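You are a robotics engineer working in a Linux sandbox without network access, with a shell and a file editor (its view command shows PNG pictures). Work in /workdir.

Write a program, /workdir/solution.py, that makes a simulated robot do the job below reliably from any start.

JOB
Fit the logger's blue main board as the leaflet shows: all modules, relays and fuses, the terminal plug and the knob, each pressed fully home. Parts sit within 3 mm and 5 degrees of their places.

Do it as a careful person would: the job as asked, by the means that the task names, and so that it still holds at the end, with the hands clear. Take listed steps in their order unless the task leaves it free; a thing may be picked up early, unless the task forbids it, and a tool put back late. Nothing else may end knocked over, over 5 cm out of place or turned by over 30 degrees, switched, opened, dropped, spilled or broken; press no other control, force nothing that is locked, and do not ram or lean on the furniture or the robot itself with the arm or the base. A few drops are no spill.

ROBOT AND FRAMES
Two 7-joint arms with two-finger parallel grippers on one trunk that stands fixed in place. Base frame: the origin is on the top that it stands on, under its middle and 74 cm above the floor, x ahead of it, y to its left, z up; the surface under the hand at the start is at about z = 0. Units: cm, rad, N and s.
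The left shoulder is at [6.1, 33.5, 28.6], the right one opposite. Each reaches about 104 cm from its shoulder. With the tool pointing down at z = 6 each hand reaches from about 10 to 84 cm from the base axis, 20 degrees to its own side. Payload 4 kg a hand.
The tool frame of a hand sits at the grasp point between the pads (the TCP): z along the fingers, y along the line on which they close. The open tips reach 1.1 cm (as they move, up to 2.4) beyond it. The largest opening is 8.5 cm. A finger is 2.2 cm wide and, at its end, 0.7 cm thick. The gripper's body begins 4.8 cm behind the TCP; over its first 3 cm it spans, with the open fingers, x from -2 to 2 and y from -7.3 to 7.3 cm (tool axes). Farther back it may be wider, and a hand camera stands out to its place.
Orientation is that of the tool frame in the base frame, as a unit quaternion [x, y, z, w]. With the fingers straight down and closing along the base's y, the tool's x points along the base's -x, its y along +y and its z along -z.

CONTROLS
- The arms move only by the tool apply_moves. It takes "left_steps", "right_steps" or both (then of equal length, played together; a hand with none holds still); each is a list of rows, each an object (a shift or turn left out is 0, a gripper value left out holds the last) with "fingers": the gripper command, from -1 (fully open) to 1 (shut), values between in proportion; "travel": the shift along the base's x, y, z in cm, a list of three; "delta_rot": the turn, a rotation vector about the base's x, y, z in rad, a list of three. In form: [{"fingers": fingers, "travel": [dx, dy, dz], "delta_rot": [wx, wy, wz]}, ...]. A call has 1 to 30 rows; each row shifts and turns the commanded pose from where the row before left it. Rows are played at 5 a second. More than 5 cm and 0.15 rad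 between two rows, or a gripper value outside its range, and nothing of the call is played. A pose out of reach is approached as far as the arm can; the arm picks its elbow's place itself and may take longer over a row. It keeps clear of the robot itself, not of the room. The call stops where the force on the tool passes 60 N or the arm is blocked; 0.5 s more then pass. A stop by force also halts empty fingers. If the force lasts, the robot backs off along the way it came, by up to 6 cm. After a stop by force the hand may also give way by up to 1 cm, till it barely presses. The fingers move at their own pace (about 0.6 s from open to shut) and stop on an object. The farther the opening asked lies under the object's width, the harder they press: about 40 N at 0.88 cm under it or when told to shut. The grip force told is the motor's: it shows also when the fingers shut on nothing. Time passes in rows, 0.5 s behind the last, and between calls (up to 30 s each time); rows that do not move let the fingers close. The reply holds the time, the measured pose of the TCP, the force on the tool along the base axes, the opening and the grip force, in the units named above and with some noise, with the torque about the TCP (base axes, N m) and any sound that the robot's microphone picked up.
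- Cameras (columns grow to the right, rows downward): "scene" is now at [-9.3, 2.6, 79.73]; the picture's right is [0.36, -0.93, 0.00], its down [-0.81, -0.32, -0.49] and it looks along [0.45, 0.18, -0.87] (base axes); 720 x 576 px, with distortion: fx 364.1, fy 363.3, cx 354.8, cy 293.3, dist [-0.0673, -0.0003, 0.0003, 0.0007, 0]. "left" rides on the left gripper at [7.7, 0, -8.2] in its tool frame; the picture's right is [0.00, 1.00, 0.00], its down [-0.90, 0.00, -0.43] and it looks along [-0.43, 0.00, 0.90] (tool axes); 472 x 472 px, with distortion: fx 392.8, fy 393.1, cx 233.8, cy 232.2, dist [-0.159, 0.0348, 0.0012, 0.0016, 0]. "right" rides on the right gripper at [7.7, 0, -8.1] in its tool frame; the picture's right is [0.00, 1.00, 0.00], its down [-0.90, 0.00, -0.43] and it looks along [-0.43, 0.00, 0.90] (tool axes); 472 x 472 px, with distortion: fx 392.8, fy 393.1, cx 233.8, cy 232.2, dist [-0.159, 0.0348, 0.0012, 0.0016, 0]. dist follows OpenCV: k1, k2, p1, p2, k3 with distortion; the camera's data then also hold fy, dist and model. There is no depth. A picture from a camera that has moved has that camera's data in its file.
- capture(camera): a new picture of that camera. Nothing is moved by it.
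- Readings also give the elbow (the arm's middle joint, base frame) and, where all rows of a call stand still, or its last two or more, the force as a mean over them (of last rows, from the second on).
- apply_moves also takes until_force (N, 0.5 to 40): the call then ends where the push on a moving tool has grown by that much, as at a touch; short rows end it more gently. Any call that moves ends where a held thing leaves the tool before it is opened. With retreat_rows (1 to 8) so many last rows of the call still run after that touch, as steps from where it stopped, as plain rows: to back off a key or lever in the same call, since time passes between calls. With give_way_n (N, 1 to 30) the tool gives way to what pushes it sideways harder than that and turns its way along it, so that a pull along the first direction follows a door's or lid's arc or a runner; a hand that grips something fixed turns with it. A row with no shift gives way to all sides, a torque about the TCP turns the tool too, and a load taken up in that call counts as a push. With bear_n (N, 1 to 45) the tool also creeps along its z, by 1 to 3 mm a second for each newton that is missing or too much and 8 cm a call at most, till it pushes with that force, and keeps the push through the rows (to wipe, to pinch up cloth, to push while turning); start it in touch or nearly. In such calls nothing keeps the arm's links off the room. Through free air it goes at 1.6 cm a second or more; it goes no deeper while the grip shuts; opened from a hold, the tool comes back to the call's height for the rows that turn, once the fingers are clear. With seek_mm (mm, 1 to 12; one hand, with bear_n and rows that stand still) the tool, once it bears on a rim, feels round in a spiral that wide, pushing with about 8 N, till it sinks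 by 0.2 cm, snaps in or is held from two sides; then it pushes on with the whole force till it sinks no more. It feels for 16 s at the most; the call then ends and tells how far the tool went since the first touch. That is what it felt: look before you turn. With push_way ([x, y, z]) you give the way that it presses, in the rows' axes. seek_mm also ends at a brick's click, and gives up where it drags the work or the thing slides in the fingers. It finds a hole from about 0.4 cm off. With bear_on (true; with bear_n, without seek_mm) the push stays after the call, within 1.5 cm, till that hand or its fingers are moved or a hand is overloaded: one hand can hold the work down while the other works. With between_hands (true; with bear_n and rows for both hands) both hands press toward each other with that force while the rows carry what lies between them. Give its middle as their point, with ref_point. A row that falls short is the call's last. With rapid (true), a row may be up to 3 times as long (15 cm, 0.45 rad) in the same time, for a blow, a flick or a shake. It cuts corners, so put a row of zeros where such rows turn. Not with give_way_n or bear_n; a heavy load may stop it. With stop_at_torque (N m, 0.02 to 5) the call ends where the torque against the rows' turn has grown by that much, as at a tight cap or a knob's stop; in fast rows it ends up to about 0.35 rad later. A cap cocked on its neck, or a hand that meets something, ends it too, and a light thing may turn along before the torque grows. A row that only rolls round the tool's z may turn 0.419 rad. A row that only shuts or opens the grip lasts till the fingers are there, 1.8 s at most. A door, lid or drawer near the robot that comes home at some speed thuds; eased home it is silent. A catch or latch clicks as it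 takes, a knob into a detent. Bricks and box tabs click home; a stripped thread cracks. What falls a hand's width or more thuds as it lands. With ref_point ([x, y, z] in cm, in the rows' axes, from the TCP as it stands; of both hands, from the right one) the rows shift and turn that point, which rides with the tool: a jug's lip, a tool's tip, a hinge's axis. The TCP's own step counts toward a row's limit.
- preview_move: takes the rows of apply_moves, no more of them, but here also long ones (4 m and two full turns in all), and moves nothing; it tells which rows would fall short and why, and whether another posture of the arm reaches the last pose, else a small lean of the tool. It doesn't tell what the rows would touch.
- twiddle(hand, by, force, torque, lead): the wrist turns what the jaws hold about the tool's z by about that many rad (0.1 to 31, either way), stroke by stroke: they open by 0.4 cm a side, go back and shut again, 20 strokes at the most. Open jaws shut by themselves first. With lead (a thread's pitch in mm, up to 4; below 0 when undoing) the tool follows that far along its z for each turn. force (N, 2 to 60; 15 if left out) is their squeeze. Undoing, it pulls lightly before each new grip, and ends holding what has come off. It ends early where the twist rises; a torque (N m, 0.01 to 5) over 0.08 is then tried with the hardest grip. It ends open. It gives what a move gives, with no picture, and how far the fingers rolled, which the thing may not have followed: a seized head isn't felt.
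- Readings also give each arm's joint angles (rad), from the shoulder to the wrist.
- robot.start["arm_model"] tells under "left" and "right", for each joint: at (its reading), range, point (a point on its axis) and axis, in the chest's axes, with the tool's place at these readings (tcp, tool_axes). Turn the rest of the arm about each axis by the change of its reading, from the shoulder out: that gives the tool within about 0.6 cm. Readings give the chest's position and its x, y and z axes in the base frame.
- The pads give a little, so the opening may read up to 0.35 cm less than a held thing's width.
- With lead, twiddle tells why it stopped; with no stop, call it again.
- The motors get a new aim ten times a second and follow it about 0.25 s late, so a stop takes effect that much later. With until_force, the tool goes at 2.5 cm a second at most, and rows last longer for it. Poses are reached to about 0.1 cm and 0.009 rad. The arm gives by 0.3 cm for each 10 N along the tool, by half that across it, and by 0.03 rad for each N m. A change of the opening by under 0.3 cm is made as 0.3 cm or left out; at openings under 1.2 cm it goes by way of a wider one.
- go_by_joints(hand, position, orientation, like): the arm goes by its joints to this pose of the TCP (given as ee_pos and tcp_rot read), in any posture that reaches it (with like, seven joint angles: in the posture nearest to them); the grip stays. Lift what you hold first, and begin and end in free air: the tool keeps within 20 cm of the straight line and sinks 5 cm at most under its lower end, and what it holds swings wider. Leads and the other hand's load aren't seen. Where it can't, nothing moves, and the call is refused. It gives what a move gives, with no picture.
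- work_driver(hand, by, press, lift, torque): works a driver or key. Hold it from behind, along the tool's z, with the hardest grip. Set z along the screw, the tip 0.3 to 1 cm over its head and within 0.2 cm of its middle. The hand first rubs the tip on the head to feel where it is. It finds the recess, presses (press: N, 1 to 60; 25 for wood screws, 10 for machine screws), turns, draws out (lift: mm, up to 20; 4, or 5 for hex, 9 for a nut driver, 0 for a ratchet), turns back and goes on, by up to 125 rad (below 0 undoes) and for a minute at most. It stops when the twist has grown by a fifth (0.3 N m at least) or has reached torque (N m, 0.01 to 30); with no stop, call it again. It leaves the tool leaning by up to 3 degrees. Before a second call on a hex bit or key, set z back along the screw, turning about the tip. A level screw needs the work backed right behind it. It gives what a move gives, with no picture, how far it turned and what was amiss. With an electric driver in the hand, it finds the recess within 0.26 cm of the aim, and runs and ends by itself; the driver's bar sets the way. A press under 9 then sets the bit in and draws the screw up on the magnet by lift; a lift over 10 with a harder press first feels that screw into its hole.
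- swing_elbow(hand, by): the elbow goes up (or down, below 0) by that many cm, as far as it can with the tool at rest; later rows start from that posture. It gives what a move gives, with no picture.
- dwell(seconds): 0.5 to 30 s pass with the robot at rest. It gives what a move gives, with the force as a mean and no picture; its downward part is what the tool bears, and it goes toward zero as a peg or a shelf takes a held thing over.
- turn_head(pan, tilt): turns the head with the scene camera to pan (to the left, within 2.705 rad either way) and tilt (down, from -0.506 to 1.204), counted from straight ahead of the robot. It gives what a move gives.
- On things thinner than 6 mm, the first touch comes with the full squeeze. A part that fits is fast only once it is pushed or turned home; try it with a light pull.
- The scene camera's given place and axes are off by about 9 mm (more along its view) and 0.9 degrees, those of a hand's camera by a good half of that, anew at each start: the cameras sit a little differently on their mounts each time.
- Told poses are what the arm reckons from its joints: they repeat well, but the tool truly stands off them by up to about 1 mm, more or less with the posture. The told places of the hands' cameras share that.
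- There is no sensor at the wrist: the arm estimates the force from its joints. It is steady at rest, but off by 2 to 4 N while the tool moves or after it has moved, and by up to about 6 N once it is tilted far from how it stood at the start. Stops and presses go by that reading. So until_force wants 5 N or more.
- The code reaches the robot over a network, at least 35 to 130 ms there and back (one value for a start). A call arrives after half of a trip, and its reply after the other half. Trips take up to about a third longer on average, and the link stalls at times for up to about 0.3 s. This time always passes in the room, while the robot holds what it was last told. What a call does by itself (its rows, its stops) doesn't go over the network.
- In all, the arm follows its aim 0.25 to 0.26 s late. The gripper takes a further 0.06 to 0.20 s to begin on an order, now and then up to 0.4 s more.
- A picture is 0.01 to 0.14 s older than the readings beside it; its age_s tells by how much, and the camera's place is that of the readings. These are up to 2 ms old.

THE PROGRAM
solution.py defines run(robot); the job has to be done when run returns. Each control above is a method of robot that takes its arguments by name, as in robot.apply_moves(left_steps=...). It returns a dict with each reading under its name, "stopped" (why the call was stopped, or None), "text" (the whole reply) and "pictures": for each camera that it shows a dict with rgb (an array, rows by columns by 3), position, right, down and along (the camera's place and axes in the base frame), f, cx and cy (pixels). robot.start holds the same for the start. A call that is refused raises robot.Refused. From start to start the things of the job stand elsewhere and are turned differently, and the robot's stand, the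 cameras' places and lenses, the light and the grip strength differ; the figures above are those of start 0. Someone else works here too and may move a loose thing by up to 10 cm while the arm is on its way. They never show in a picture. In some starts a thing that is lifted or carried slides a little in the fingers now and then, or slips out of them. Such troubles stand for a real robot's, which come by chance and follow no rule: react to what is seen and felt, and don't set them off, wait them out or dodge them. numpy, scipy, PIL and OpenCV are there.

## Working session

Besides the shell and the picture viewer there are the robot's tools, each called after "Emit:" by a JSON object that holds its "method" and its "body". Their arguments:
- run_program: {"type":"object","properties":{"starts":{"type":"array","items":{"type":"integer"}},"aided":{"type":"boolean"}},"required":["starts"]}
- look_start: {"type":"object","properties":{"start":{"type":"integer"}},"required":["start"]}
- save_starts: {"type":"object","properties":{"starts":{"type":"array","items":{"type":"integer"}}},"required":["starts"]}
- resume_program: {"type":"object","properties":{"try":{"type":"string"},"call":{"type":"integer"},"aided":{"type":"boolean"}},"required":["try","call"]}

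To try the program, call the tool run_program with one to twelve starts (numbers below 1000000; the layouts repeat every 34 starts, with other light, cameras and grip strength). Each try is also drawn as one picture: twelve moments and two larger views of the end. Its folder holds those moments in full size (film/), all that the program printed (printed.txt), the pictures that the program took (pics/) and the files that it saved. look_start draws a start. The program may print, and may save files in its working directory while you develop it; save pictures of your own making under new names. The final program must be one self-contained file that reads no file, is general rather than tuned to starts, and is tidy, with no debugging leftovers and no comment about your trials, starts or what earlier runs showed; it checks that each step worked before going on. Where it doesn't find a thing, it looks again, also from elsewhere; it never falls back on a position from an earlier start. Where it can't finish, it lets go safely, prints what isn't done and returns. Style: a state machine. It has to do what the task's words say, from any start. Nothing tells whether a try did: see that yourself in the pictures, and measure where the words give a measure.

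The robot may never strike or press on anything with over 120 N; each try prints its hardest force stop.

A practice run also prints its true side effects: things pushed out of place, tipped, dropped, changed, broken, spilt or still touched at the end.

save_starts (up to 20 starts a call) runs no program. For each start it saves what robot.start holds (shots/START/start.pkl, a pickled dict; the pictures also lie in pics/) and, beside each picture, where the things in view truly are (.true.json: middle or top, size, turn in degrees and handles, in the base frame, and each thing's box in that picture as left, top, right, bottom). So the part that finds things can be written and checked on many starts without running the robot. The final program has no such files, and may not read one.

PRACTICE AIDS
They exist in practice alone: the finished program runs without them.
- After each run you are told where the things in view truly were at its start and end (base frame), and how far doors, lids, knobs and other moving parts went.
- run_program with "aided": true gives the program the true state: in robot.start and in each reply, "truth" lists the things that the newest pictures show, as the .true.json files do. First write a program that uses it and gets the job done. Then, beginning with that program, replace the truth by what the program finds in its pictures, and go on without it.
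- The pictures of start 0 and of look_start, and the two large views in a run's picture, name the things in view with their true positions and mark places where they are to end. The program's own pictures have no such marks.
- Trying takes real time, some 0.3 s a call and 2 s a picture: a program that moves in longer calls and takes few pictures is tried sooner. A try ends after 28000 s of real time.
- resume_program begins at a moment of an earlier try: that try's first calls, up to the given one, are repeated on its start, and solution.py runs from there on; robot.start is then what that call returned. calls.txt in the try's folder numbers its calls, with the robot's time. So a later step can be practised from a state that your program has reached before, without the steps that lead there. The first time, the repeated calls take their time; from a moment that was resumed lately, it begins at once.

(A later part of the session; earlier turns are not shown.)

View /workdir/viz/a.png

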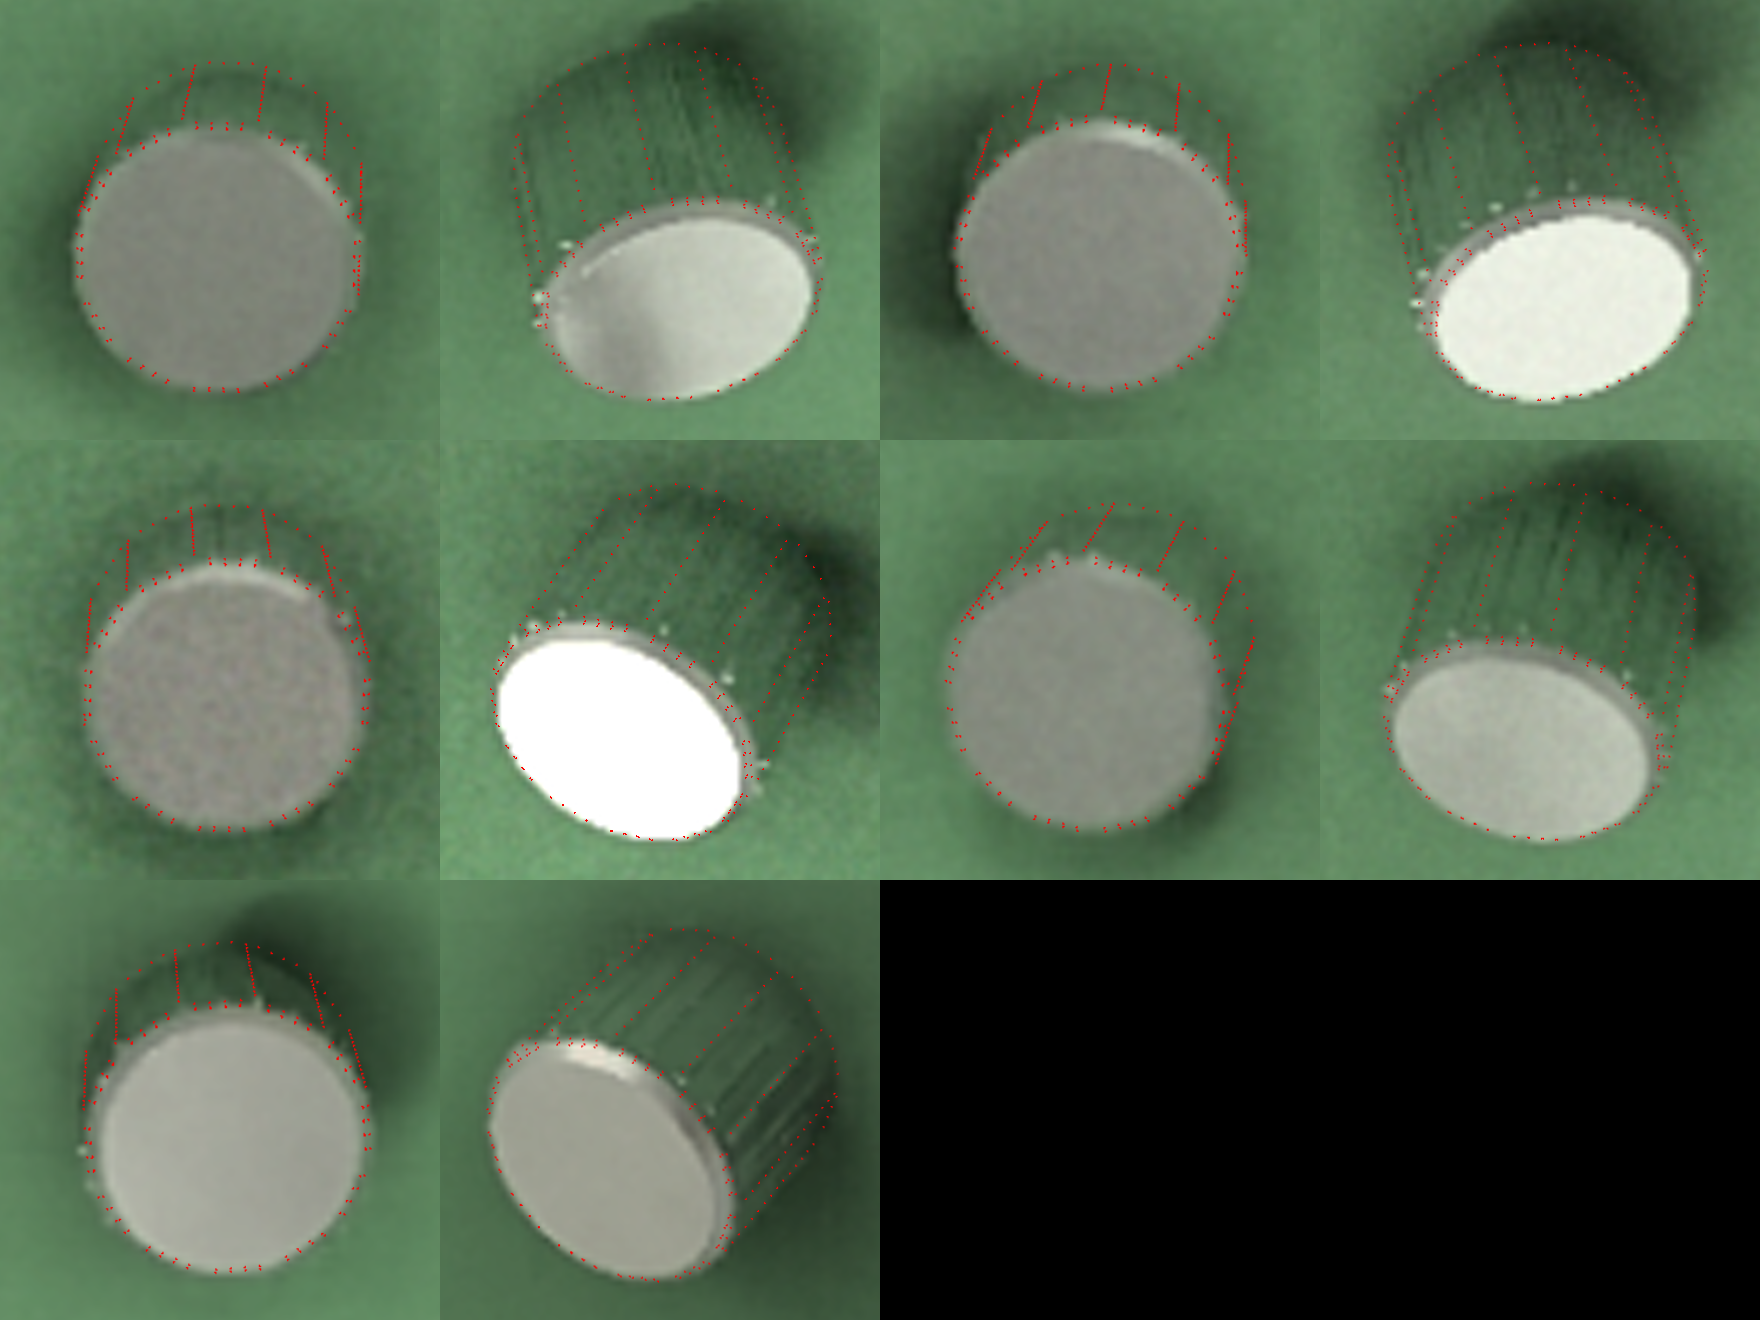

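```bash
cd /workdir; wc -l src/*
```

```text
    21 src/00_head.py
   165 src/10_geometry.py
    93 src/15_model.py
   191 src/20_things.py
   196 src/30_vision.py
   315 src/35_search.py
   333 src/40_arm.py
    78 src/45_room.py
   273 src/50_world.py
   230 src/55_plan.py
   118 src/60_rig.py
   162 src/65_moves.py
   502 src/70_job.py
  2677 total
```

```bash
cd /workdir; cat src/00_head.py src/10_geometry.py src/15_model.py src/20_things.py
```

```text
"""Fits the logger's main board in the order of its leaflet.

The head camera finds the table, the leaflet, the board and the loose parts. The hand
cameras are calibrated on the board and then measure each part on the table, in the
fingers and in its socket, by fitting box models to the edges in the picture. A planner
with its own kinematics picks arm, grip and route, and sets a part down in between where
it has to be turned upright or passed to the other arm. A state machine (Job) drives it.

Lengths are in cm, angles in rad; poses are 4 x 4 matrices in the base frame.
"""
import copy
import itertools
from contextlib import suppress
from dataclasses import dataclass, replace
from functools import lru_cache

import cv2
import numpy as np
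from scipy.ndimage import distance_transform_edt
from scipy.spatial import ConvexHull
from scipy.spatial.transform import Rotation
# ---------------------------------------------------------------------------- geometry

EX, EY, EZ = np.eye(3)
EIGHTHS = np.arange(8) * np.pi / 4
CORNERS = np.array(list(itertools.product((-1.0, 1.0), repeat=3)))


def unit(v):
    return v / np.maximum(np.linalg.norm(v, axis=-1, keepdims=True), 1e-9)


def turn(vector):
    return Rotation.from_rotvec(vector).as_matrix()


def turn_vector(matrix):
    return Rotation.from_matrix(matrix).as_rotvec()


def pose(rotation=None, place=(0, 0, 0)):
    out = np.eye(4)
    out[:3, :3] = np.eye(3) if rotation is None else rotation
    out[:3, 3] = place
    return out


def flat_pose(x, y, yaw, z=0.0):
    return pose(turn(EZ * yaw), (x, y, z))


def inverse(t):
    return pose(t[:3, :3].T, -t[:3, :3].T @ t[:3, 3])


def carry(t, points):
    return np.asarray(points, float) @ t[:3, :3].T + t[:3, 3]


def raised(t, height):
    return pose(place=EZ * height) @ t


def nudge(step, about=(0, 0, 0)):
    """The motion that turns by step[3:] about a point and shifts by step[:3]."""
    rotation = turn(step[3:])
    return pose(rotation, step[:3] + about - rotation @ about)


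def difference(a, b, about=(0, 0, 0)):
    """The step that nudge() needs to bring pose b onto pose a."""
    motion = a @ inverse(b)
    return np.r_[carry(motion, about) - about, turn_vector(motion[:3, :3])]


def lifting(direction):
    """The least rotation that makes a direction point up."""
    axis = np.cross(direction, EZ)
    return turn((unit(axis) if np.linalg.norm(axis) > 1e-6 else EX) * np.arccos(np.clip(direction[2], -1, 1)))


def heading(v):
    return np.arctan2(v[1], v[0])


def flattened(t):
    return flat_pose(*t[:2, 3], heading(t[:3, 0]))


def level(angle):
    return np.array([np.cos(angle), np.sin(angle), 0.0])


class Boxes:
    """A set of oriented boxes: middles, axes (as columns) and half sizes."""

    def __init__(self, middle=(), axes=(), half=()):
        self.middle = np.reshape(middle, (-1, 3)).astype(float)
        self.axes = np.reshape(axes, (-1, 3, 3)).astype(float)
        self.half = np.reshape(half, (-1, 3)).astype(float)

    @staticmethod
    def of(spans):
        """Boxes along the axes, each given as (x0, x1, y0, y1, z0, z1)."""
        spans = np.reshape(spans, (-1, 3, 2))
        return Boxes(spans.mean(2), [np.eye(3)] * len(spans), np.ptp(spans, axis=2) / 2)

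    @staticmethod
    def join(sets):
        sets = [Boxes(), *sets]
        return Boxes(*(np.concatenate([getattr(s, name) for s in sets])
                       for name in ("middle", "axes", "half")))

    def __len__(self):
        return len(self.middle)

    def __getitem__(self, which):
        return Boxes(self.middle[which], self.axes[which], self.half[which])

    def moved(self, t):
        return Boxes(carry(t, self.middle), t[:3, :3] @ self.axes, self.half)

    def grown(self, margin):
        return Boxes(self.middle, self.axes, self.half + margin)

    def corners(self):
        return self.middle[:, None] + (CORNERS * self.half[:, None]) @ self.axes.transpose(0, 2, 1)

    def bottom(self):
        return (self.middle[:, 2] - (np.abs(self.axes[:, 2]) * self.half).sum(1)).min()

    def bottoms(self, poses):
        """The height of the lowest corner for each pose of the set."""
        return (poses[:, 2, :3] @ self.corners().reshape(-1, 3).T).min(1) + poses[:, 2, 3]

    def near(self, point, reach):
        return self[self.distance(point)[0] < reach]

    def _along_axes(self, vectors):
        vectors = np.reshape(vectors, (-1, 3))
        return (vectors @ self.axes.transpose(1, 0, 2).reshape(3, -1)).reshape(len(vectors), len(self), 3)

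    def local(self, points):
        """Each point in the frame of each box."""
        return self._along_axes(points) - np.einsum("bi,bij->bj", self.middle, self.axes)

    def distance(self, points):
        """Signed distance of each point from each box."""
        x, y, z = np.moveaxis(np.abs(self.local(points)) - self.half, 2, 0)
        outside = np.sqrt(np.maximum(x, 0) ** 2 + np.maximum(y, 0) ** 2 + np.maximum(z, 0) ** 2)
        return outside + np.minimum(np.maximum(np.maximum(x, y), z), 0)

    def entry(self, origin, rays):
        """Where each ray enters each box, in lengths of the ray (inf for a miss)."""
        start, rate = self.local(origin), 1 / (self._along_axes(rays) + 1e-12)
        centre, reach = -start * rate, self.half * np.abs(rate)
        first, last = np.moveaxis(centre - reach, 2, 0), np.moveaxis(centre + reach, 2, 0)
        near = np.maximum(np.maximum(first[0], first[1]), first[2])
        far = np.minimum(np.minimum(last[0], last[1]), last[2])
        return np.where((near <= far) & (near > 0), near, np.inf)

    def separation(self, other):
        """Pair by pair, the widest gap along any separating axis (below 0: they overlap)."""
        r = self.axes.transpose(0, 2, 1) @ other.axes
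        t = np.einsum("ni,nij->nj", other.middle - self.middle, self.axes)
        a, b, size = self.half, other.half, np.abs(r)
        own = np.abs(t) - a - np.einsum("nij,nj->ni", size, b)
        theirs = np.abs(np.einsum("ni,nij->nj", t, r)) - b - np.einsum("nij,ni->nj", size, a)
        i, j = [1, 2, 0], [2, 0, 1]
        across = (np.abs(t[:, j, None] * r[:, i] - t[:, i, None] * r[:, j])
                  - a[:, i, None] * size[:, j] - a[:, j, None] * size[:, i]
                  - b[:, None, i] * size[:, :, j] - b[:, None, j] * size[:, :, i])
        length = np.sqrt(np.maximum(1 - r * r, 1e-12))
        across = np.where(length > 0.05, across / length, -np.inf)
        return np.hstack([own, theirs, across.reshape(-1, 9)]).max(1)

    def clearance(self, poses, shape, enough=1.0):
        """For each pose of another set of boxes, how far it stays from these (at most enough)."""
        rotations, origins = poses[:, :3, :3], poses[:, :3, 3]
        placed = Boxes(shape.middle @ rotations.transpose(0, 2, 1) + origins[:, None],
                       rotations[:, None] @ shape.axes, np.tile(shape.half, (len(poses), 1)))
        gap = np.full(len(placed), float(enough))
        theirs, mine = np.nonzero(self.distance(placed.middle) < np.linalg.norm(placed.half, axis=1)[:, None] + enough)
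        if len(mine):
            np.minimum.at(gap, theirs, placed[theirs].separation(self[mine]))
        return gap.reshape(len(poses), -1).min(1)
# ---------------------------------------------------------------------------- box models

# Colours as they show in a picture that is balanced on the table's mat.
COLOURS = {
    "mat": (100, 140, 100), "black": (42, 43, 43), "hole": (6, 7, 7), "steel": (132, 134, 129),
    "white": (195, 193, 178), "board": (18, 42, 86), "laminate": (26, 68, 36), "pine": (25, 52, 33),
    "screen": (62, 87, 163), "red": (178, 52, 44), "wine": (95, 24, 18), "violet": (62, 32, 78),
    "orange": (205, 104, 30), "green": (55, 130, 66), "blue": (45, 95, 180), "navy": (20, 34, 58),
    "grey": (111, 114, 108), "solder": (100, 105, 98), "mirror": (130, 188, 134),
}
PAINTS = list(COLOURS)
DULL_PAINTS = ("black", "hole", "mirror", "solder", "navy")
PALETTE = np.array(list(COLOURS.values()), np.float32)
MIRROR, STEEL = PAINTS.index("mirror"), PAINTS.index("steel")


def block(paint, x, y, length, depth, low, high):
    return paint, Boxes([(x, y, (low + high) / 2)], [np.eye(3)], [(length / 2, depth / 2, (high - low) / 2)])


def drum(paint, x, y, diameter, low, high, count=4):
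    """An upright cylinder, as the union of slats turned about its axis."""
    half_angle = np.pi / 2 / count
    radius = diameter / 2 / np.sqrt(np.sinc(1 / count))
    half = (radius * np.cos(half_angle), radius * np.sin(half_angle), (high - low) / 2)
    return paint, Boxes([(x, y, (low + high) / 2)] * count,
                        [turn(EZ * 2 * half_angle * k) for k in range(count)], [half] * count)


class Model:
    """A rigid thing made of painted boxes, with points along its edges: at a spacing, but no more than most."""

    def __init__(self, pieces, spacing=0.12, most=100):
        self.pieces = pieces
        self.boxes = Boxes.join(boxes for _, boxes in pieces)
        self.paints = np.concatenate([[PAINTS.index(paint)] * len(boxes) for paint, boxes in pieces])
        self.palette = np.unique([*self.paints, *[STEEL] * (MIRROR in self.paints)])
        corners = self.boxes.corners().reshape(-1, 3)
        self.low, self.high = corners.min(0), corners.max(0)
        self.middle, self.radius = (self.low + self.high) / 2, np.linalg.norm(self.high - self.low) / 2
        self.hull = Boxes([self.middle], [np.eye(3)], [(self.high - self.low) / 2])
        self.solid = self.boxes[self.boxes.half.min(1) > 0.02]
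        self.weight = np.average(self.boxes.middle, axis=0, weights=self.boxes.half.prod(1))
        points, ways, slats = [], [], [len(boxes) > 1 for _, boxes in pieces for _ in range(len(boxes))]
        for middle, axes, half, slat in zip(self.boxes.middle, self.boxes.axes, self.boxes.half, slats):
            for axis in np.nonzero(half * (not slat, 1, 1) > 0.09)[0]:
                count = np.clip(int(2 * half[axis] / spacing) - 1, 1, most)
                for corner in CORNERS[CORNERS[:, axis] > 0]:
                    local = np.tile(corner, (count, 1))
                    local[:, axis] = np.linspace(-1, 1, count + 2)[1:-1]
                    points.append(middle + (local * half) @ axes.T)
                    ways += [axes[:, axis]] * count
        points = np.vstack(points)
        exposed = self.boxes.distance(points).min(1) > -0.004
        self.points, self.ways, self.shifts = points[exposed], np.array(ways)[exposed], np.zeros(exposed.sum())

    def as_seen(self, edges):
        """The model with only those edge points that a picture showed, and with how far off each one showed."""
        seen, clear = copy.copy(self), (edges.weight > 0.15) & (np.abs(edges.offset) < 2.2)
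        index = edges.index[clear]
        seen.points, seen.ways, seen.shifts = self.points[index], self.ways[index], edges.offset[clear]
        return seen

    def hits(self, place, eye, rays):
        """The paint that each ray meets (-1 for none) and the normal there; a mirror that shows the sky is steel."""
        boxes, rows = self.boxes.moved(place), np.arange(len(rays))
        entry = boxes.entry(eye, rays)
        index = entry.argmin(1)
        hit = np.isfinite(entry[rows, index])
        spots = eye + rays * np.where(hit, entry[rows, index], 0)[:, None] - boxes.middle[index]
        local = np.einsum("ni,nij->nj", spots, boxes.axes[index])
        face = (np.abs(local) - boxes.half[index]).argmax(1)
        normals = boxes.axes[index, :, face] * np.sign(local[rows, face])[:, None]
        paints = np.where(hit, self.paints[index], -1)
        skyward = rays[:, 2] > 2 * normals[:, 2] * np.einsum("ni,ni->n", rays, normals)
        return np.where((paints == MIRROR) & skyward, STEEL, paints), normals

    def placed(self, rotation, middle):
        return pose(rotation, middle - rotation @ self.middle)

    def laid(self, rotation, x, y, height=0.0):
        """The pose with its middle over a point and its lowest corner at a height."""
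        place = self.placed(rotation, np.array([x, y, 0.0]))
        return raised(place, height - self.boxes.moved(place).bottom())

    def resting_sides(self):
        """The directions that can point up when the thing lies still on a table."""
        planes = ConvexHull(self.boxes.corners().reshape(-1, 3)).equations
        normals, depths = planes[:, :3], -planes[:, 3] - planes[:, :3] @ self.weight
        slant = normals @ normals.T
        others = slant < np.cos(0.02)
        steady = ~(others & (depths[:, None] * (slant + 0.07 * np.sqrt(np.abs(1 - slant ** 2))) > depths)).any(1)
        return -normals[steady][np.argsort(depths[steady])]
# ---------------------------------------------------------------------------- the things of the job
# A part's frame has the board's axes when it is fitted, with the origin under its tongues.

TONGUE, DECK, SOCKET_TOP = 0.8, 1.8, 2.7
CARD_TOP = TONGUE + 0.16
HALF_TURN = flat_pose(0, 0, np.pi)

# Keyed pairs of tongues: half their spacing, the length of the one at +y, the length of the other.
KEYS = {"display": (1.35, 4.1, 2.4), "controller": (1.2, 4.8, 3.3), "driver": (1.45, 2.6, 1.6),
        "shunt": (1.05, 2.0, 1.1), "relay": (0.64, 2.0, 1.2)}
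PLUG_TONGUES = ((-0.56, 0.97), (0.76, 0.57))
PLUG_POLES = (-0.85, -0.283, 0.283, 0.85)

# The leaflet's steps in their order: the kind of part and its place on the board.
STEPS = (("display", -6.2, 3.8), ("controller", -6.6, -1.4), ("driver", 1.4, 3.8), ("shunt", 0.8, -1.4),
         ("relay", 7.2, 4.2), ("relay", 7.2, -0.2), ("red fuse", -8.6, -5.4), ("blue fuse", -4.6, -5.4),
         ("plug", 0.8, -5.3), ("knob", 7.6, -4.4))


def decal(paint, x, y, length, depth, height):
    return block(paint, x, y, length, depth, height - 0.01, height + 0.003)


def socket(paint, x, y, length, depth, low, high, rim):
    return [block(paint, x, y, length, depth, low, high),
            decal("hole", x, y, length - 2 * rim, depth - 2 * rim, high)]


def tongues(name):
    spacing, *lengths = KEYS[name]
    return [block("black", 0, y, length, 0.44, 0, TONGUE) for y, length in zip((spacing, -spacing), lengths)]


def module(name, paint, length, depth, *fittings):
    spacing, *lengths = KEYS[name]
    pins = [decal("solder", 0, y, row - 0.1, 0.15, CARD_TOP) for y, row in zip((spacing, -spacing), lengths)]
    return Model([*tongues(name), block(paint, 0, 0, length, depth, TONGUE, CARD_TOP), *pins, *fittings])


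def fuse(paint):
    return Model([*(block("steel", x, 0, 0.52, 0.07, 0, 0.65) for x in (-0.46, 0.46)),
                  block(paint, 0, 0, 1.85, 0.41, 0.65, 1.7), block(paint, 0, 0, 1.92, 0.47, 1.7, 1.9)], 0.08)


def main_board():
    pieces = [block("steel", 0, 0, 24.4, 15.4, 0, 0.6), block("board", 0, 0, 22.0, 13.4, DECK - 0.16, DECK)]
    pieces += [drum("steel", x, y, 0.52, DECK, DECK + 0.12, 3) for x in (-10.52, 10.52) for y in (-6.22, 6.22)]
    for name, x, y in STEPS:
        if name in KEYS:
            spacing, *lengths = KEYS[name]
            for side, length in zip((spacing, -spacing), lengths):
                pieces += socket("black", x, y + side, length + 0.48, 0.93, DECK, SOCKET_TOP, 0.18)
        elif name == "plug":
            for side, length in PLUG_TONGUES:
                pieces += socket("green", x + side, y, length + 0.44, 1.22, DECK, SOCKET_TOP, 0.14)
        elif name == "knob":
            pieces += [block("steel", x, y, 1.3, 1.3, DECK, 2.48), drum("steel", x, y, 0.6, 2.48, 4.3, 3)]
        else:
            pieces += socket("white", x, y, 2.06, 0.75, DECK, SOCKET_TOP, 0.28)
    return Model(pieces, 0.25)


@dataclass
class Clasp:
    """A block of a part that the pads can hold by its faces across z; a rough one only encloses the part."""
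    frame: np.ndarray
    half: np.ndarray
    dislike: float
    rough: bool = False

    @property
    def width(self):
        return 2 * self.half[2]


def clasp(axis, x, y, length, depth, low, high, dislike=0.0, yaw=0.0):
    half = np.array([length, depth, high - low]) / 2
    order = [(axis + 1) % 3, (axis + 2) % 3, axis]
    return Clasp(pose(turn(EZ * yaw)[:, order], (x, y, (low + high) / 2)), half[order], dislike)


def rough_clasps(model, place):
    """Upright blocks round a part as it lies, in all directions; those in line with its own axes are liked best."""
    first = heading(place[:3, np.abs(place[2, :3]).argmin()])
    for yaw in first + np.arange(12) * np.pi / 12:
        axes = place[:3, :3].T @ turn(EZ * yaw)[:, [1, 2, 0]]
        corners = model.solid.corners().reshape(-1, 3) @ axes
        low, high = corners.min(0), corners.max(0)
        if high[2] - low[2] < 7.2:
            slant = np.arccos(min(np.abs(axes[:, 2]).max(), 1))
            yield Clasp(pose(axes, axes @ (low + high) / 2), (high - low) / 2, 2 + 8 * slant, True)


class Kind:
    """A kind of thing. Twins are the turns that change nothing, the double is one that is easily mistaken.

    Its origin is at the height home when it is fitted, and lead above that when it first meets its socket.
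    The margin is what the fingers keep from everything else while they hold it.
    """

    def __init__(self, model, clasps=(), symmetry=1, double=EZ, home=2.0, lead=0.7, margin=0.17):
        self.model, self.clasps, self.home, self.lead, self.margin = model, clasps, home, lead, margin
        self.double = None if double is None else nudge(np.r_[0, 0, 0, double * np.pi], model.middle)
        self.twins = [flat_pose(0, 0, 2 * np.pi * k / symmetry) for k in range(symmetry)]
        self.sides = []
        for up in model.resting_sides():
            if all(up @ twin[:3, :3] @ other < 0.97 for other in self.sides for twin in self.twins):
                self.sides.append(up)
        self.all_sides = np.array([twin[:3, :3] @ side for side in self.sides for twin in self.twins])
        self.telling = [paint for paint in model.palette if PAINTS[paint] not in DULL_PAINTS]

    def nearest_side(self, ups):
        return self.all_sides[(ups @ self.all_sides.T).argmax(-1)]

    def landing(self, ups):
        """For directions that point up when the thing is let go on a table, those that do once it has toppled."""
        corners = self.model.solid.corners().reshape(-1, 3) - self.model.weight
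        for step in np.linspace(0.12, 0.02, 40):
            foot = corners[(ups @ corners.T).argmin(1)]
            ups = unit(ups + step * unit(foot - ups * (foot * ups).sum(1, keepdims=True)))
        return self.nearest_side(ups)


def module_kind(name, paint, length, depth, fittings, grip_block, dislikes):
    spacing, long, short = KEYS[name]
    clasps = [clasp(axis, *grip_block, dislike) for axis, dislike in enumerate(dislikes)]
    clasps += [clasp(1, 0, 0, short, 2 * spacing + 0.44, 0, TONGUE, 1.0),
               clasp(0, 0, spacing, long, 0.44, 0, TONGUE, 1.5)]
    return Kind(module(name, paint, length, depth, *fittings), clasps)


def fuse_kind(paint):
    """At its ends a fuse is held by the body alone: on the cap, which stands proud, it would twist."""
    clasps = [clasp(0, 0, 0, 1.8, 0.41, 0.65, 1.55), clasp(1, 0, 0, 1.9, 0.44, 0.65, 1.9),
              clasp(2, 0, 0, 1.9, 0.44, 0, 1.9, 3.0)]
    return Kind(fuse(paint), clasps, symmetry=2, double=None, home=2.1, lead=0.6, margin=0.06)


BOARD = main_board()
KINDS = {
    "display": module_kind(
        "display", "laminate", 8.0, 3.6,
        [block("black", 0, 0, 7.08, 2.36, CARD_TOP, 1.86), decal("screen", 0, 0, 6.42, 1.53, 1.86)],
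        (0, 0, 7.08, 2.36, CARD_TOP, 1.86), (1.0, 0.0)),
    "controller": module_kind(
        "controller", "pine", 6.2, 3.0,
        [block("steel", -0.6, 0, 3.0, 1.7, CARD_TOP, 1.75), block("steel", 2.68, 0, 0.84, 0.9, CARD_TOP, 1.28),
         drum("red", -2.63, 0.29, 0.38, CARD_TOP, 1.17, 2)],
        (-0.6, 0, 3.0, 1.7, CARD_TOP, 1.75), (1.0, 0.0)),
    "driver": module_kind(
        "driver", "wine", 3.6, 3.6,
        [block("black", -0.39, 0, 2.2, 2.0, CARD_TOP, 1.25),
         *(block("black", -1.415 + 0.41 * k, 0, 0.15, 2.0, 1.25, 2.68) for k in range(6)),
         *(drum("navy", 1.25, y, 0.77, CARD_TOP, 2.02, 3) for y in (-0.49, 0.49)),
         *(drum("steel", 1.25, y, 0.57, 2.01, 2.04, 3) for y in (-0.49, 0.49))],
        (-0.39, 0, 2.2, 2.0, CARD_TOP, 2.68), (1.0, 0.0)),
    "shunt": module_kind(
        "shunt", "violet", 3.0, 2.8, [block("white", -0.2, 0, 2.2, 1.2, CARD_TOP, 1.95)],
        (-0.2, 0, 2.2, 1.2, CARD_TOP, 1.95), (0.0, 0.8)),
    "relay": Kind(
        Model([*tongues("relay"), block("black", 0, 0, 2.78, 2.16, TONGUE, 1.2),
               block("orange", 0, 0, 2.78, 2.16, 1.2, 3.87), decal("white", 0, 0.67, 1.7, 0.36, 3.87)]),
        [*(clasp(axis, 0, 0, 2.78, 2.16, TONGUE, 3.87) for axis in (0, 1)), clasp(2, 0, 0, 1.2, 1.7, 0, 3.87, 2.0)]),
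    "red fuse": fuse_kind("red"),
    "blue fuse": fuse_kind("blue"),
    "plug": Kind(
        Model([*(block("green", x, 0, length, 0.79, 0, TONGUE) for x, length in PLUG_TONGUES),
               block("green", 0, 0, 2.39, 1.47, TONGUE, 2.27),
               *(drum("steel", x, 0.18, 0.36, 2.26, 2.285, 2) for x in PLUG_POLES),
               *(block("black", x, -0.732, 0.32, 0.013, 1.25, 1.6) for x in PLUG_POLES)], 0.1),
        [*(clasp(axis, 0, 0, 2.39, 1.47, TONGUE, 2.27) for axis in (0, 1)), clasp(2, 0, 0, 2.0, 0.79, 0, 2.27, 2.0)]),
    "knob": Kind(
        Model([drum("mirror", 0, 0, 2.0, 0, 1.65, 6), drum("mirror", 0, 0, 1.93, 1.65, 1.68, 6),
               drum("hole", 0, 0, 0.65, -0.003, 0.01, 2)], 0.1),
        [clasp(1, 0, 0, 0.6, 2.02, 0, 1.68, 0.0, yaw) for yaw in np.arange(6) * np.pi / 6],
        symmetry=12, double=EX, home=3.0, lead=1.3),
    "stand": Kind(
        Model([block("grey", 0, 0, 4.4, 7.58, 0, 0.3),
               *(piece for y in (-2, 2) for piece in socket("grey", 0, y, 2.15, 0.85, 0.3, 1.2, 0.3))], 0.2),
        symmetry=2, double=None),
}
BOARD_KIND = Kind(BOARD)
BOARD_KIND.sides, BOARD_KIND.telling = [EZ], [PAINTS.index("board")]
SEATS = [flat_pose(x, y, 0, KINDS[name].home) for name, x, y in STEPS]


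@lru_cache(None)
def assembled(steps):
    """The board with the parts of these steps on it; its long edges, which cast shadows, count for little."""
    parts = [(paint, boxes.moved(SEATS[step])) for step in steps for paint, boxes in KINDS[STEPS[step][0]].model.pieces]
    return Model(BOARD.pieces + parts, 0.14, 8)
```

```bash
cd /workdir; cat src/30_vision.py
```

```text
# ---------------------------------------------------------------------------- pictures and edge fitting

class Picture:
    """A picture with its camera; blind (boxes) and limbs (balls) hide what lies behind them."""

    def __init__(self, data, mount=np.eye(4), gain=None, blind=Boxes(), limbs=()):
        axes = Rotation.from_matrix(np.array([data["right"], data["down"], data["along"]]).T).as_matrix()
        self.told = pose(axes, data["position"])
        self.pose = self.told @ mount
        self.focal = np.array([data["f"], data.get("fy", data["f"])])
        self.centre = np.array([data["cx"], data["cy"]])
        self.lens = np.array(data.get("dist", np.zeros(5)), float)
        self.blind, self.limbs = blind, limbs
        rgb = np.asarray(data["rgb"], np.float32)
        self.size = np.array(rgb.shape[1::-1])
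        self.gain = self.balance(rgb, gain)
        self.rgb = rgb * self.gain
        self.smooth = cv2.GaussianBlur(self.rgb, (0, 0), 0.6)

    @staticmethod
    def balance(rgb, before):
        """Gains that give the mat its standard colour."""
        small = cv2.resize(rgb, None, fx=0.25, fy=0.25, interpolation=cv2.INTER_AREA).reshape(-1, 3) + 1
        green_red, green_blue = small[:, 1] / small[:, 0], small[:, 1] / small[:, 2]
        mat = (green_red > 1.15) & (green_red < 2.0) & (green_blue > 1.1) & (green_blue < 2.0) & (small[:, 1] > 35)
        if before is not None and mat.mean() < 0.12:
            return before
        return PALETTE[0] / np.median(small[mat] if mat.any() else small, axis=0)

    def behind(self, *boxes):
        """The same picture with more of it hidden."""
        other = copy.copy(self)
        other.blind = Boxes.join([self.blind, *boxes])
        return other

    @property
    def eye(self):
        return self.pose[:3, 3]

    def project(self, points):
        local = (points - self.eye) @ self.pose[:3, :3]
        x, y = np.moveaxis(local[..., :2] / np.maximum(local[..., 2:], 0.5), -1, 0).clip(-1.5, 1.5)
        k1, k2, p1, p2, k3 = self.lens
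        r = x * x + y * y
        radial = 1 + r * (k1 + r * (k2 + r * k3))
        bent = np.stack([x * radial + 2 * p1 * x * y + p2 * (r + 2 * x * x),
                         y * radial + 2 * p2 * x * y + p1 * (r + 2 * y * y)], -1)
        return np.where(local[..., 2:] > 0.5, bent * self.focal + self.centre, -1e3)

    def rays(self, pixels):
        bent = ((np.reshape(pixels, (-1, 1, 2)) - self.centre) / self.focal).astype(np.float64)
        if not len(bent):
            return np.empty((0, 3))
        flat = cv2.undistortPointsIter(bent, np.eye(3), self.lens, None, None, (cv2.TERM_CRITERIA_COUNT, 12, 0))
        return np.c_[flat[:, 0], np.ones(len(flat))] @ self.pose[:3, :3].T

    def on_plane(self, pixels, height=0.0):
        rays = self.rays(pixels)
        return self.eye + rays * ((height - self.eye[2]) / np.minimum(rays[:, 2:], -1e-3))

    def inside(self, pixels, border=0):
        return ((pixels >= border) & (pixels <= self.size - 1 - border)).all(-1)

    def scale(self, point):
        """Pixels per cm at a point."""
        return self.focal[0] / np.linalg.norm(point - self.eye)

    def shows(self, points, border=4):
        points = np.reshape(points, (-1, 3))
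        hidden = self.blind.entry(self.eye, points - self.eye).min(1, initial=np.inf) < 1
        return self.inside(self.project(points), border) & ~hidden

    def sample(self, pixels, image=None):
        """Values at a two-dimensional array of pixel places."""
        return cv2.remap(self.smooth if image is None else image, pixels.astype(np.float32), None,
                         cv2.INTER_CUBIC, borderMode=cv2.BORDER_REPLICATE)


def shaded(paints, normals, backdrop):
    """The colours of faces under light from above; paint -1 stands for the backdrop."""
    colours = PALETTE[paints] * (0.5 + 0.5 * normals[:, 2:].clip(-0.3, 1))
    return np.where(paints[:, None] < 0, COLOURS[backdrop or "mat"], colours)


@dataclass
class Edges:
    """Edge points of a model, and how far across each the picture shows its edge."""
    points: np.ndarray
    slope: np.ndarray
    offset: np.ndarray
    weight: np.ndarray
    index: np.ndarray


def measure_edges(picture, model, place, reach, backdrop="mat"):
    """Looks for the model's visible edges within reach (pixels) of where its place puts them."""
    points, body = carry(place, model.points), model.boxes.grown(-0.003).moved(place)
    index = np.nonzero(picture.shows(points, reach + 3))[0]
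    index = index[body.entry(picture.eye, points[index] - picture.eye).min(1) > 1]
    points = points[index]
    pixels = picture.project(points)
    jacobian = (picture.project(points[:, None] + 0.01 * np.eye(3)) - pixels[:, None]) / 0.01
    along = np.einsum("ni,nij->nj", model.ways[index] @ place[:3, :3].T, jacobian)
    keep = np.linalg.norm(along, axis=1) > 0.3 * picture.scale(carry(place, model.middle))
    along = unit(along)
    across = along[:, ::-1] * (1, -1)

    (paint_a, normal_a), (paint_b, normal_b) = (model.hits(place, picture.eye, picture.rays(pixels + side * across))
                                                for side in (-1.0, 1.0))
    expected = shaded(paint_b, normal_b, backdrop) - shaded(paint_a, normal_a, backdrop)
    outline = (paint_a < 0) != (paint_b < 0)
    contrast = np.linalg.norm(expected, axis=1) > 30
    keep &= contrast | outline | ((paint_a >= 0) & ((normal_a * normal_b).sum(1) < 0.6))
    if not keep.any():
        return Edges(np.empty((0, 3)), np.empty((0, 3)), np.empty(0), np.empty(0), index[keep])
    known = (contrast & ~(outline & (backdrop is None)))[keep]
    pixels = pixels + model.shifts[index, None] * across
    pixels, along, across, expected = pixels[keep], along[keep], across[keep], unit(expected[keep])

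    steps = np.arange(-reach - 1, reach + 1.01, 0.5)
    line = pixels[:, None] + steps[:, None] * across[:, None]
    profile = sum(picture.sample(line + shift * along[:, None]) for shift in (-1.0, 0.0, 1.0)) / 3
    change = profile[:, 2:] - profile[:, :-2]
    size = np.linalg.norm(change, axis=2)
    agreement = np.einsum("nsc,nc->ns", change, expected) / np.maximum(size, 1e-3)
    liking = np.where(known[:, None], np.clip(0.45 + agreement, 0.05, 1), 0.8)
    merit = np.minimum(size, 12 + 0.15 * size) * liking * np.exp(-(steps[1:-1] / reach) ** 2)
    peaks = (size[:, 1:-1] >= size[:, :-2]) & (size[:, 1:-1] > size[:, 2:])
    best = np.where(peaks, merit[:, 1:-1], 0).argmax(1) + 1
    rows = np.arange(len(best))
    before, top, after = (size[rows, best + k] for k in (-1, 0, 1))
    offset = steps[best + 1] + 0.25 * (after - before) / np.maximum(2 * top - before - after, 1e-3)
    weight = peaks[rows, best - 1] * np.clip((top - 2.5) / 8, 0, 1) * liking[rows, best]
    weight *= np.where(contrast[keep] | outline[keep], 1, 0.4)
    slope = np.einsum("nij,nj->ni", jacobian[keep], across)
    return Edges(points[keep], slope, np.where(weight > 0, offset, 0), weight, index[keep])


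@dataclass
class Fit:
    """A fitted pose; support is the share of the looked-for edge points that lie on an edge."""
    place: np.ndarray
    information: np.ndarray
    support: float
    count: int

    @property
    def surplus(self):
        """How many more points lie on an edge than for a doubtful fit."""
        return self.count * (1 - 0.6 / max(self.support, 0.01))


def looseness(frame, shifts, turns):
    """The information matrix of a pose known to within these shifts and turns along a frame's axes."""
    axes = np.kron(np.eye(2), frame[:3, :3])
    return axes @ np.diag(np.r_[shifts, turns] ** -2.0) @ axes.T


def fit_pose(pictures, model, place, prior, reaches=(5, 3, 2, 2), backdrop="mat", first_model=None):
    """Moves a model onto its edges in the pictures, of which the first may have its own; prior holds it back."""
    anchor, models = place, [first_model or model] + [model] * (len(pictures) - 1)
    for reach in reaches:
        middle = carry(place, model.middle)
        found = [measure_edges(*view, place, reach, backdrop) for view in zip(pictures, models)]
        points, slope, offset, weight = (np.concatenate([getattr(edges, name) for edges in found])
                                         for name in ("points", "slope", "offset", "weight"))
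        rows = np.c_[slope, np.cross(points - middle, slope)]
        strayed, step = difference(place, anchor, middle), np.zeros(6)
        for width in reach * np.array([1.0, 0.6, 0.35, 0.25, 0.25]):
            trust = weight / (1 + ((offset - rows @ step) / width) ** 2) ** 2
            information = rows.T @ (rows * trust[:, None])
            step = np.linalg.solve(information + prior, rows.T @ (offset * trust) - prior @ strayed)
        place = nudge(step, middle) @ place
    on_edge = (np.abs(offset - rows @ step) < 0.8) & (weight > 0.1)
    return Fit(place, information, on_edge.sum() / max(len(on_edge), 1), int(on_edge.sum()))


def calibrate(pictures, fits, board, board_prior):
    """The mount of a camera and the pose of the board that agree best with its fits in the pictures."""
    mount, anchor = np.eye(4), board
    mount_prior = looseness(np.eye(4), (0.8, 0.8, 1.5), (0.015, 0.015, 0.015))
    arm_noise = np.diag(np.r_[0.05, 0.05, 0.05, 0.002, 0.002, 0.002] ** 2)
    middle = carry(board, BOARD.middle)
    for _ in range(3):
        normal = np.block([[mount_prior, np.zeros((6, 6))], [np.zeros((6, 6)), board_prior]])
        pull = normal @ np.r_[difference(np.eye(4), mount), difference(anchor, board, middle)]
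        for picture, fit in zip(pictures, fits):
            camera = picture.told @ mount
            rows = np.c_[np.kron(np.eye(2), camera[:3, :3]), -np.eye(6)]
            rows[:3, 3:6] = np.cross(camera[:3, :3].T, middle - camera[:3, 3]).T
            weight = np.linalg.inv(np.linalg.inv(fit.information + np.eye(6)) + arm_noise)
            normal += rows.T @ weight @ rows
            pull += rows.T @ weight @ difference(board, camera @ inverse(picture.pose) @ fit.place, middle)
        step = np.linalg.solve(normal, pull)
        mount, board = mount @ nudge(step[:6]), nudge(step[6:], middle) @ board
    return mount, board
```

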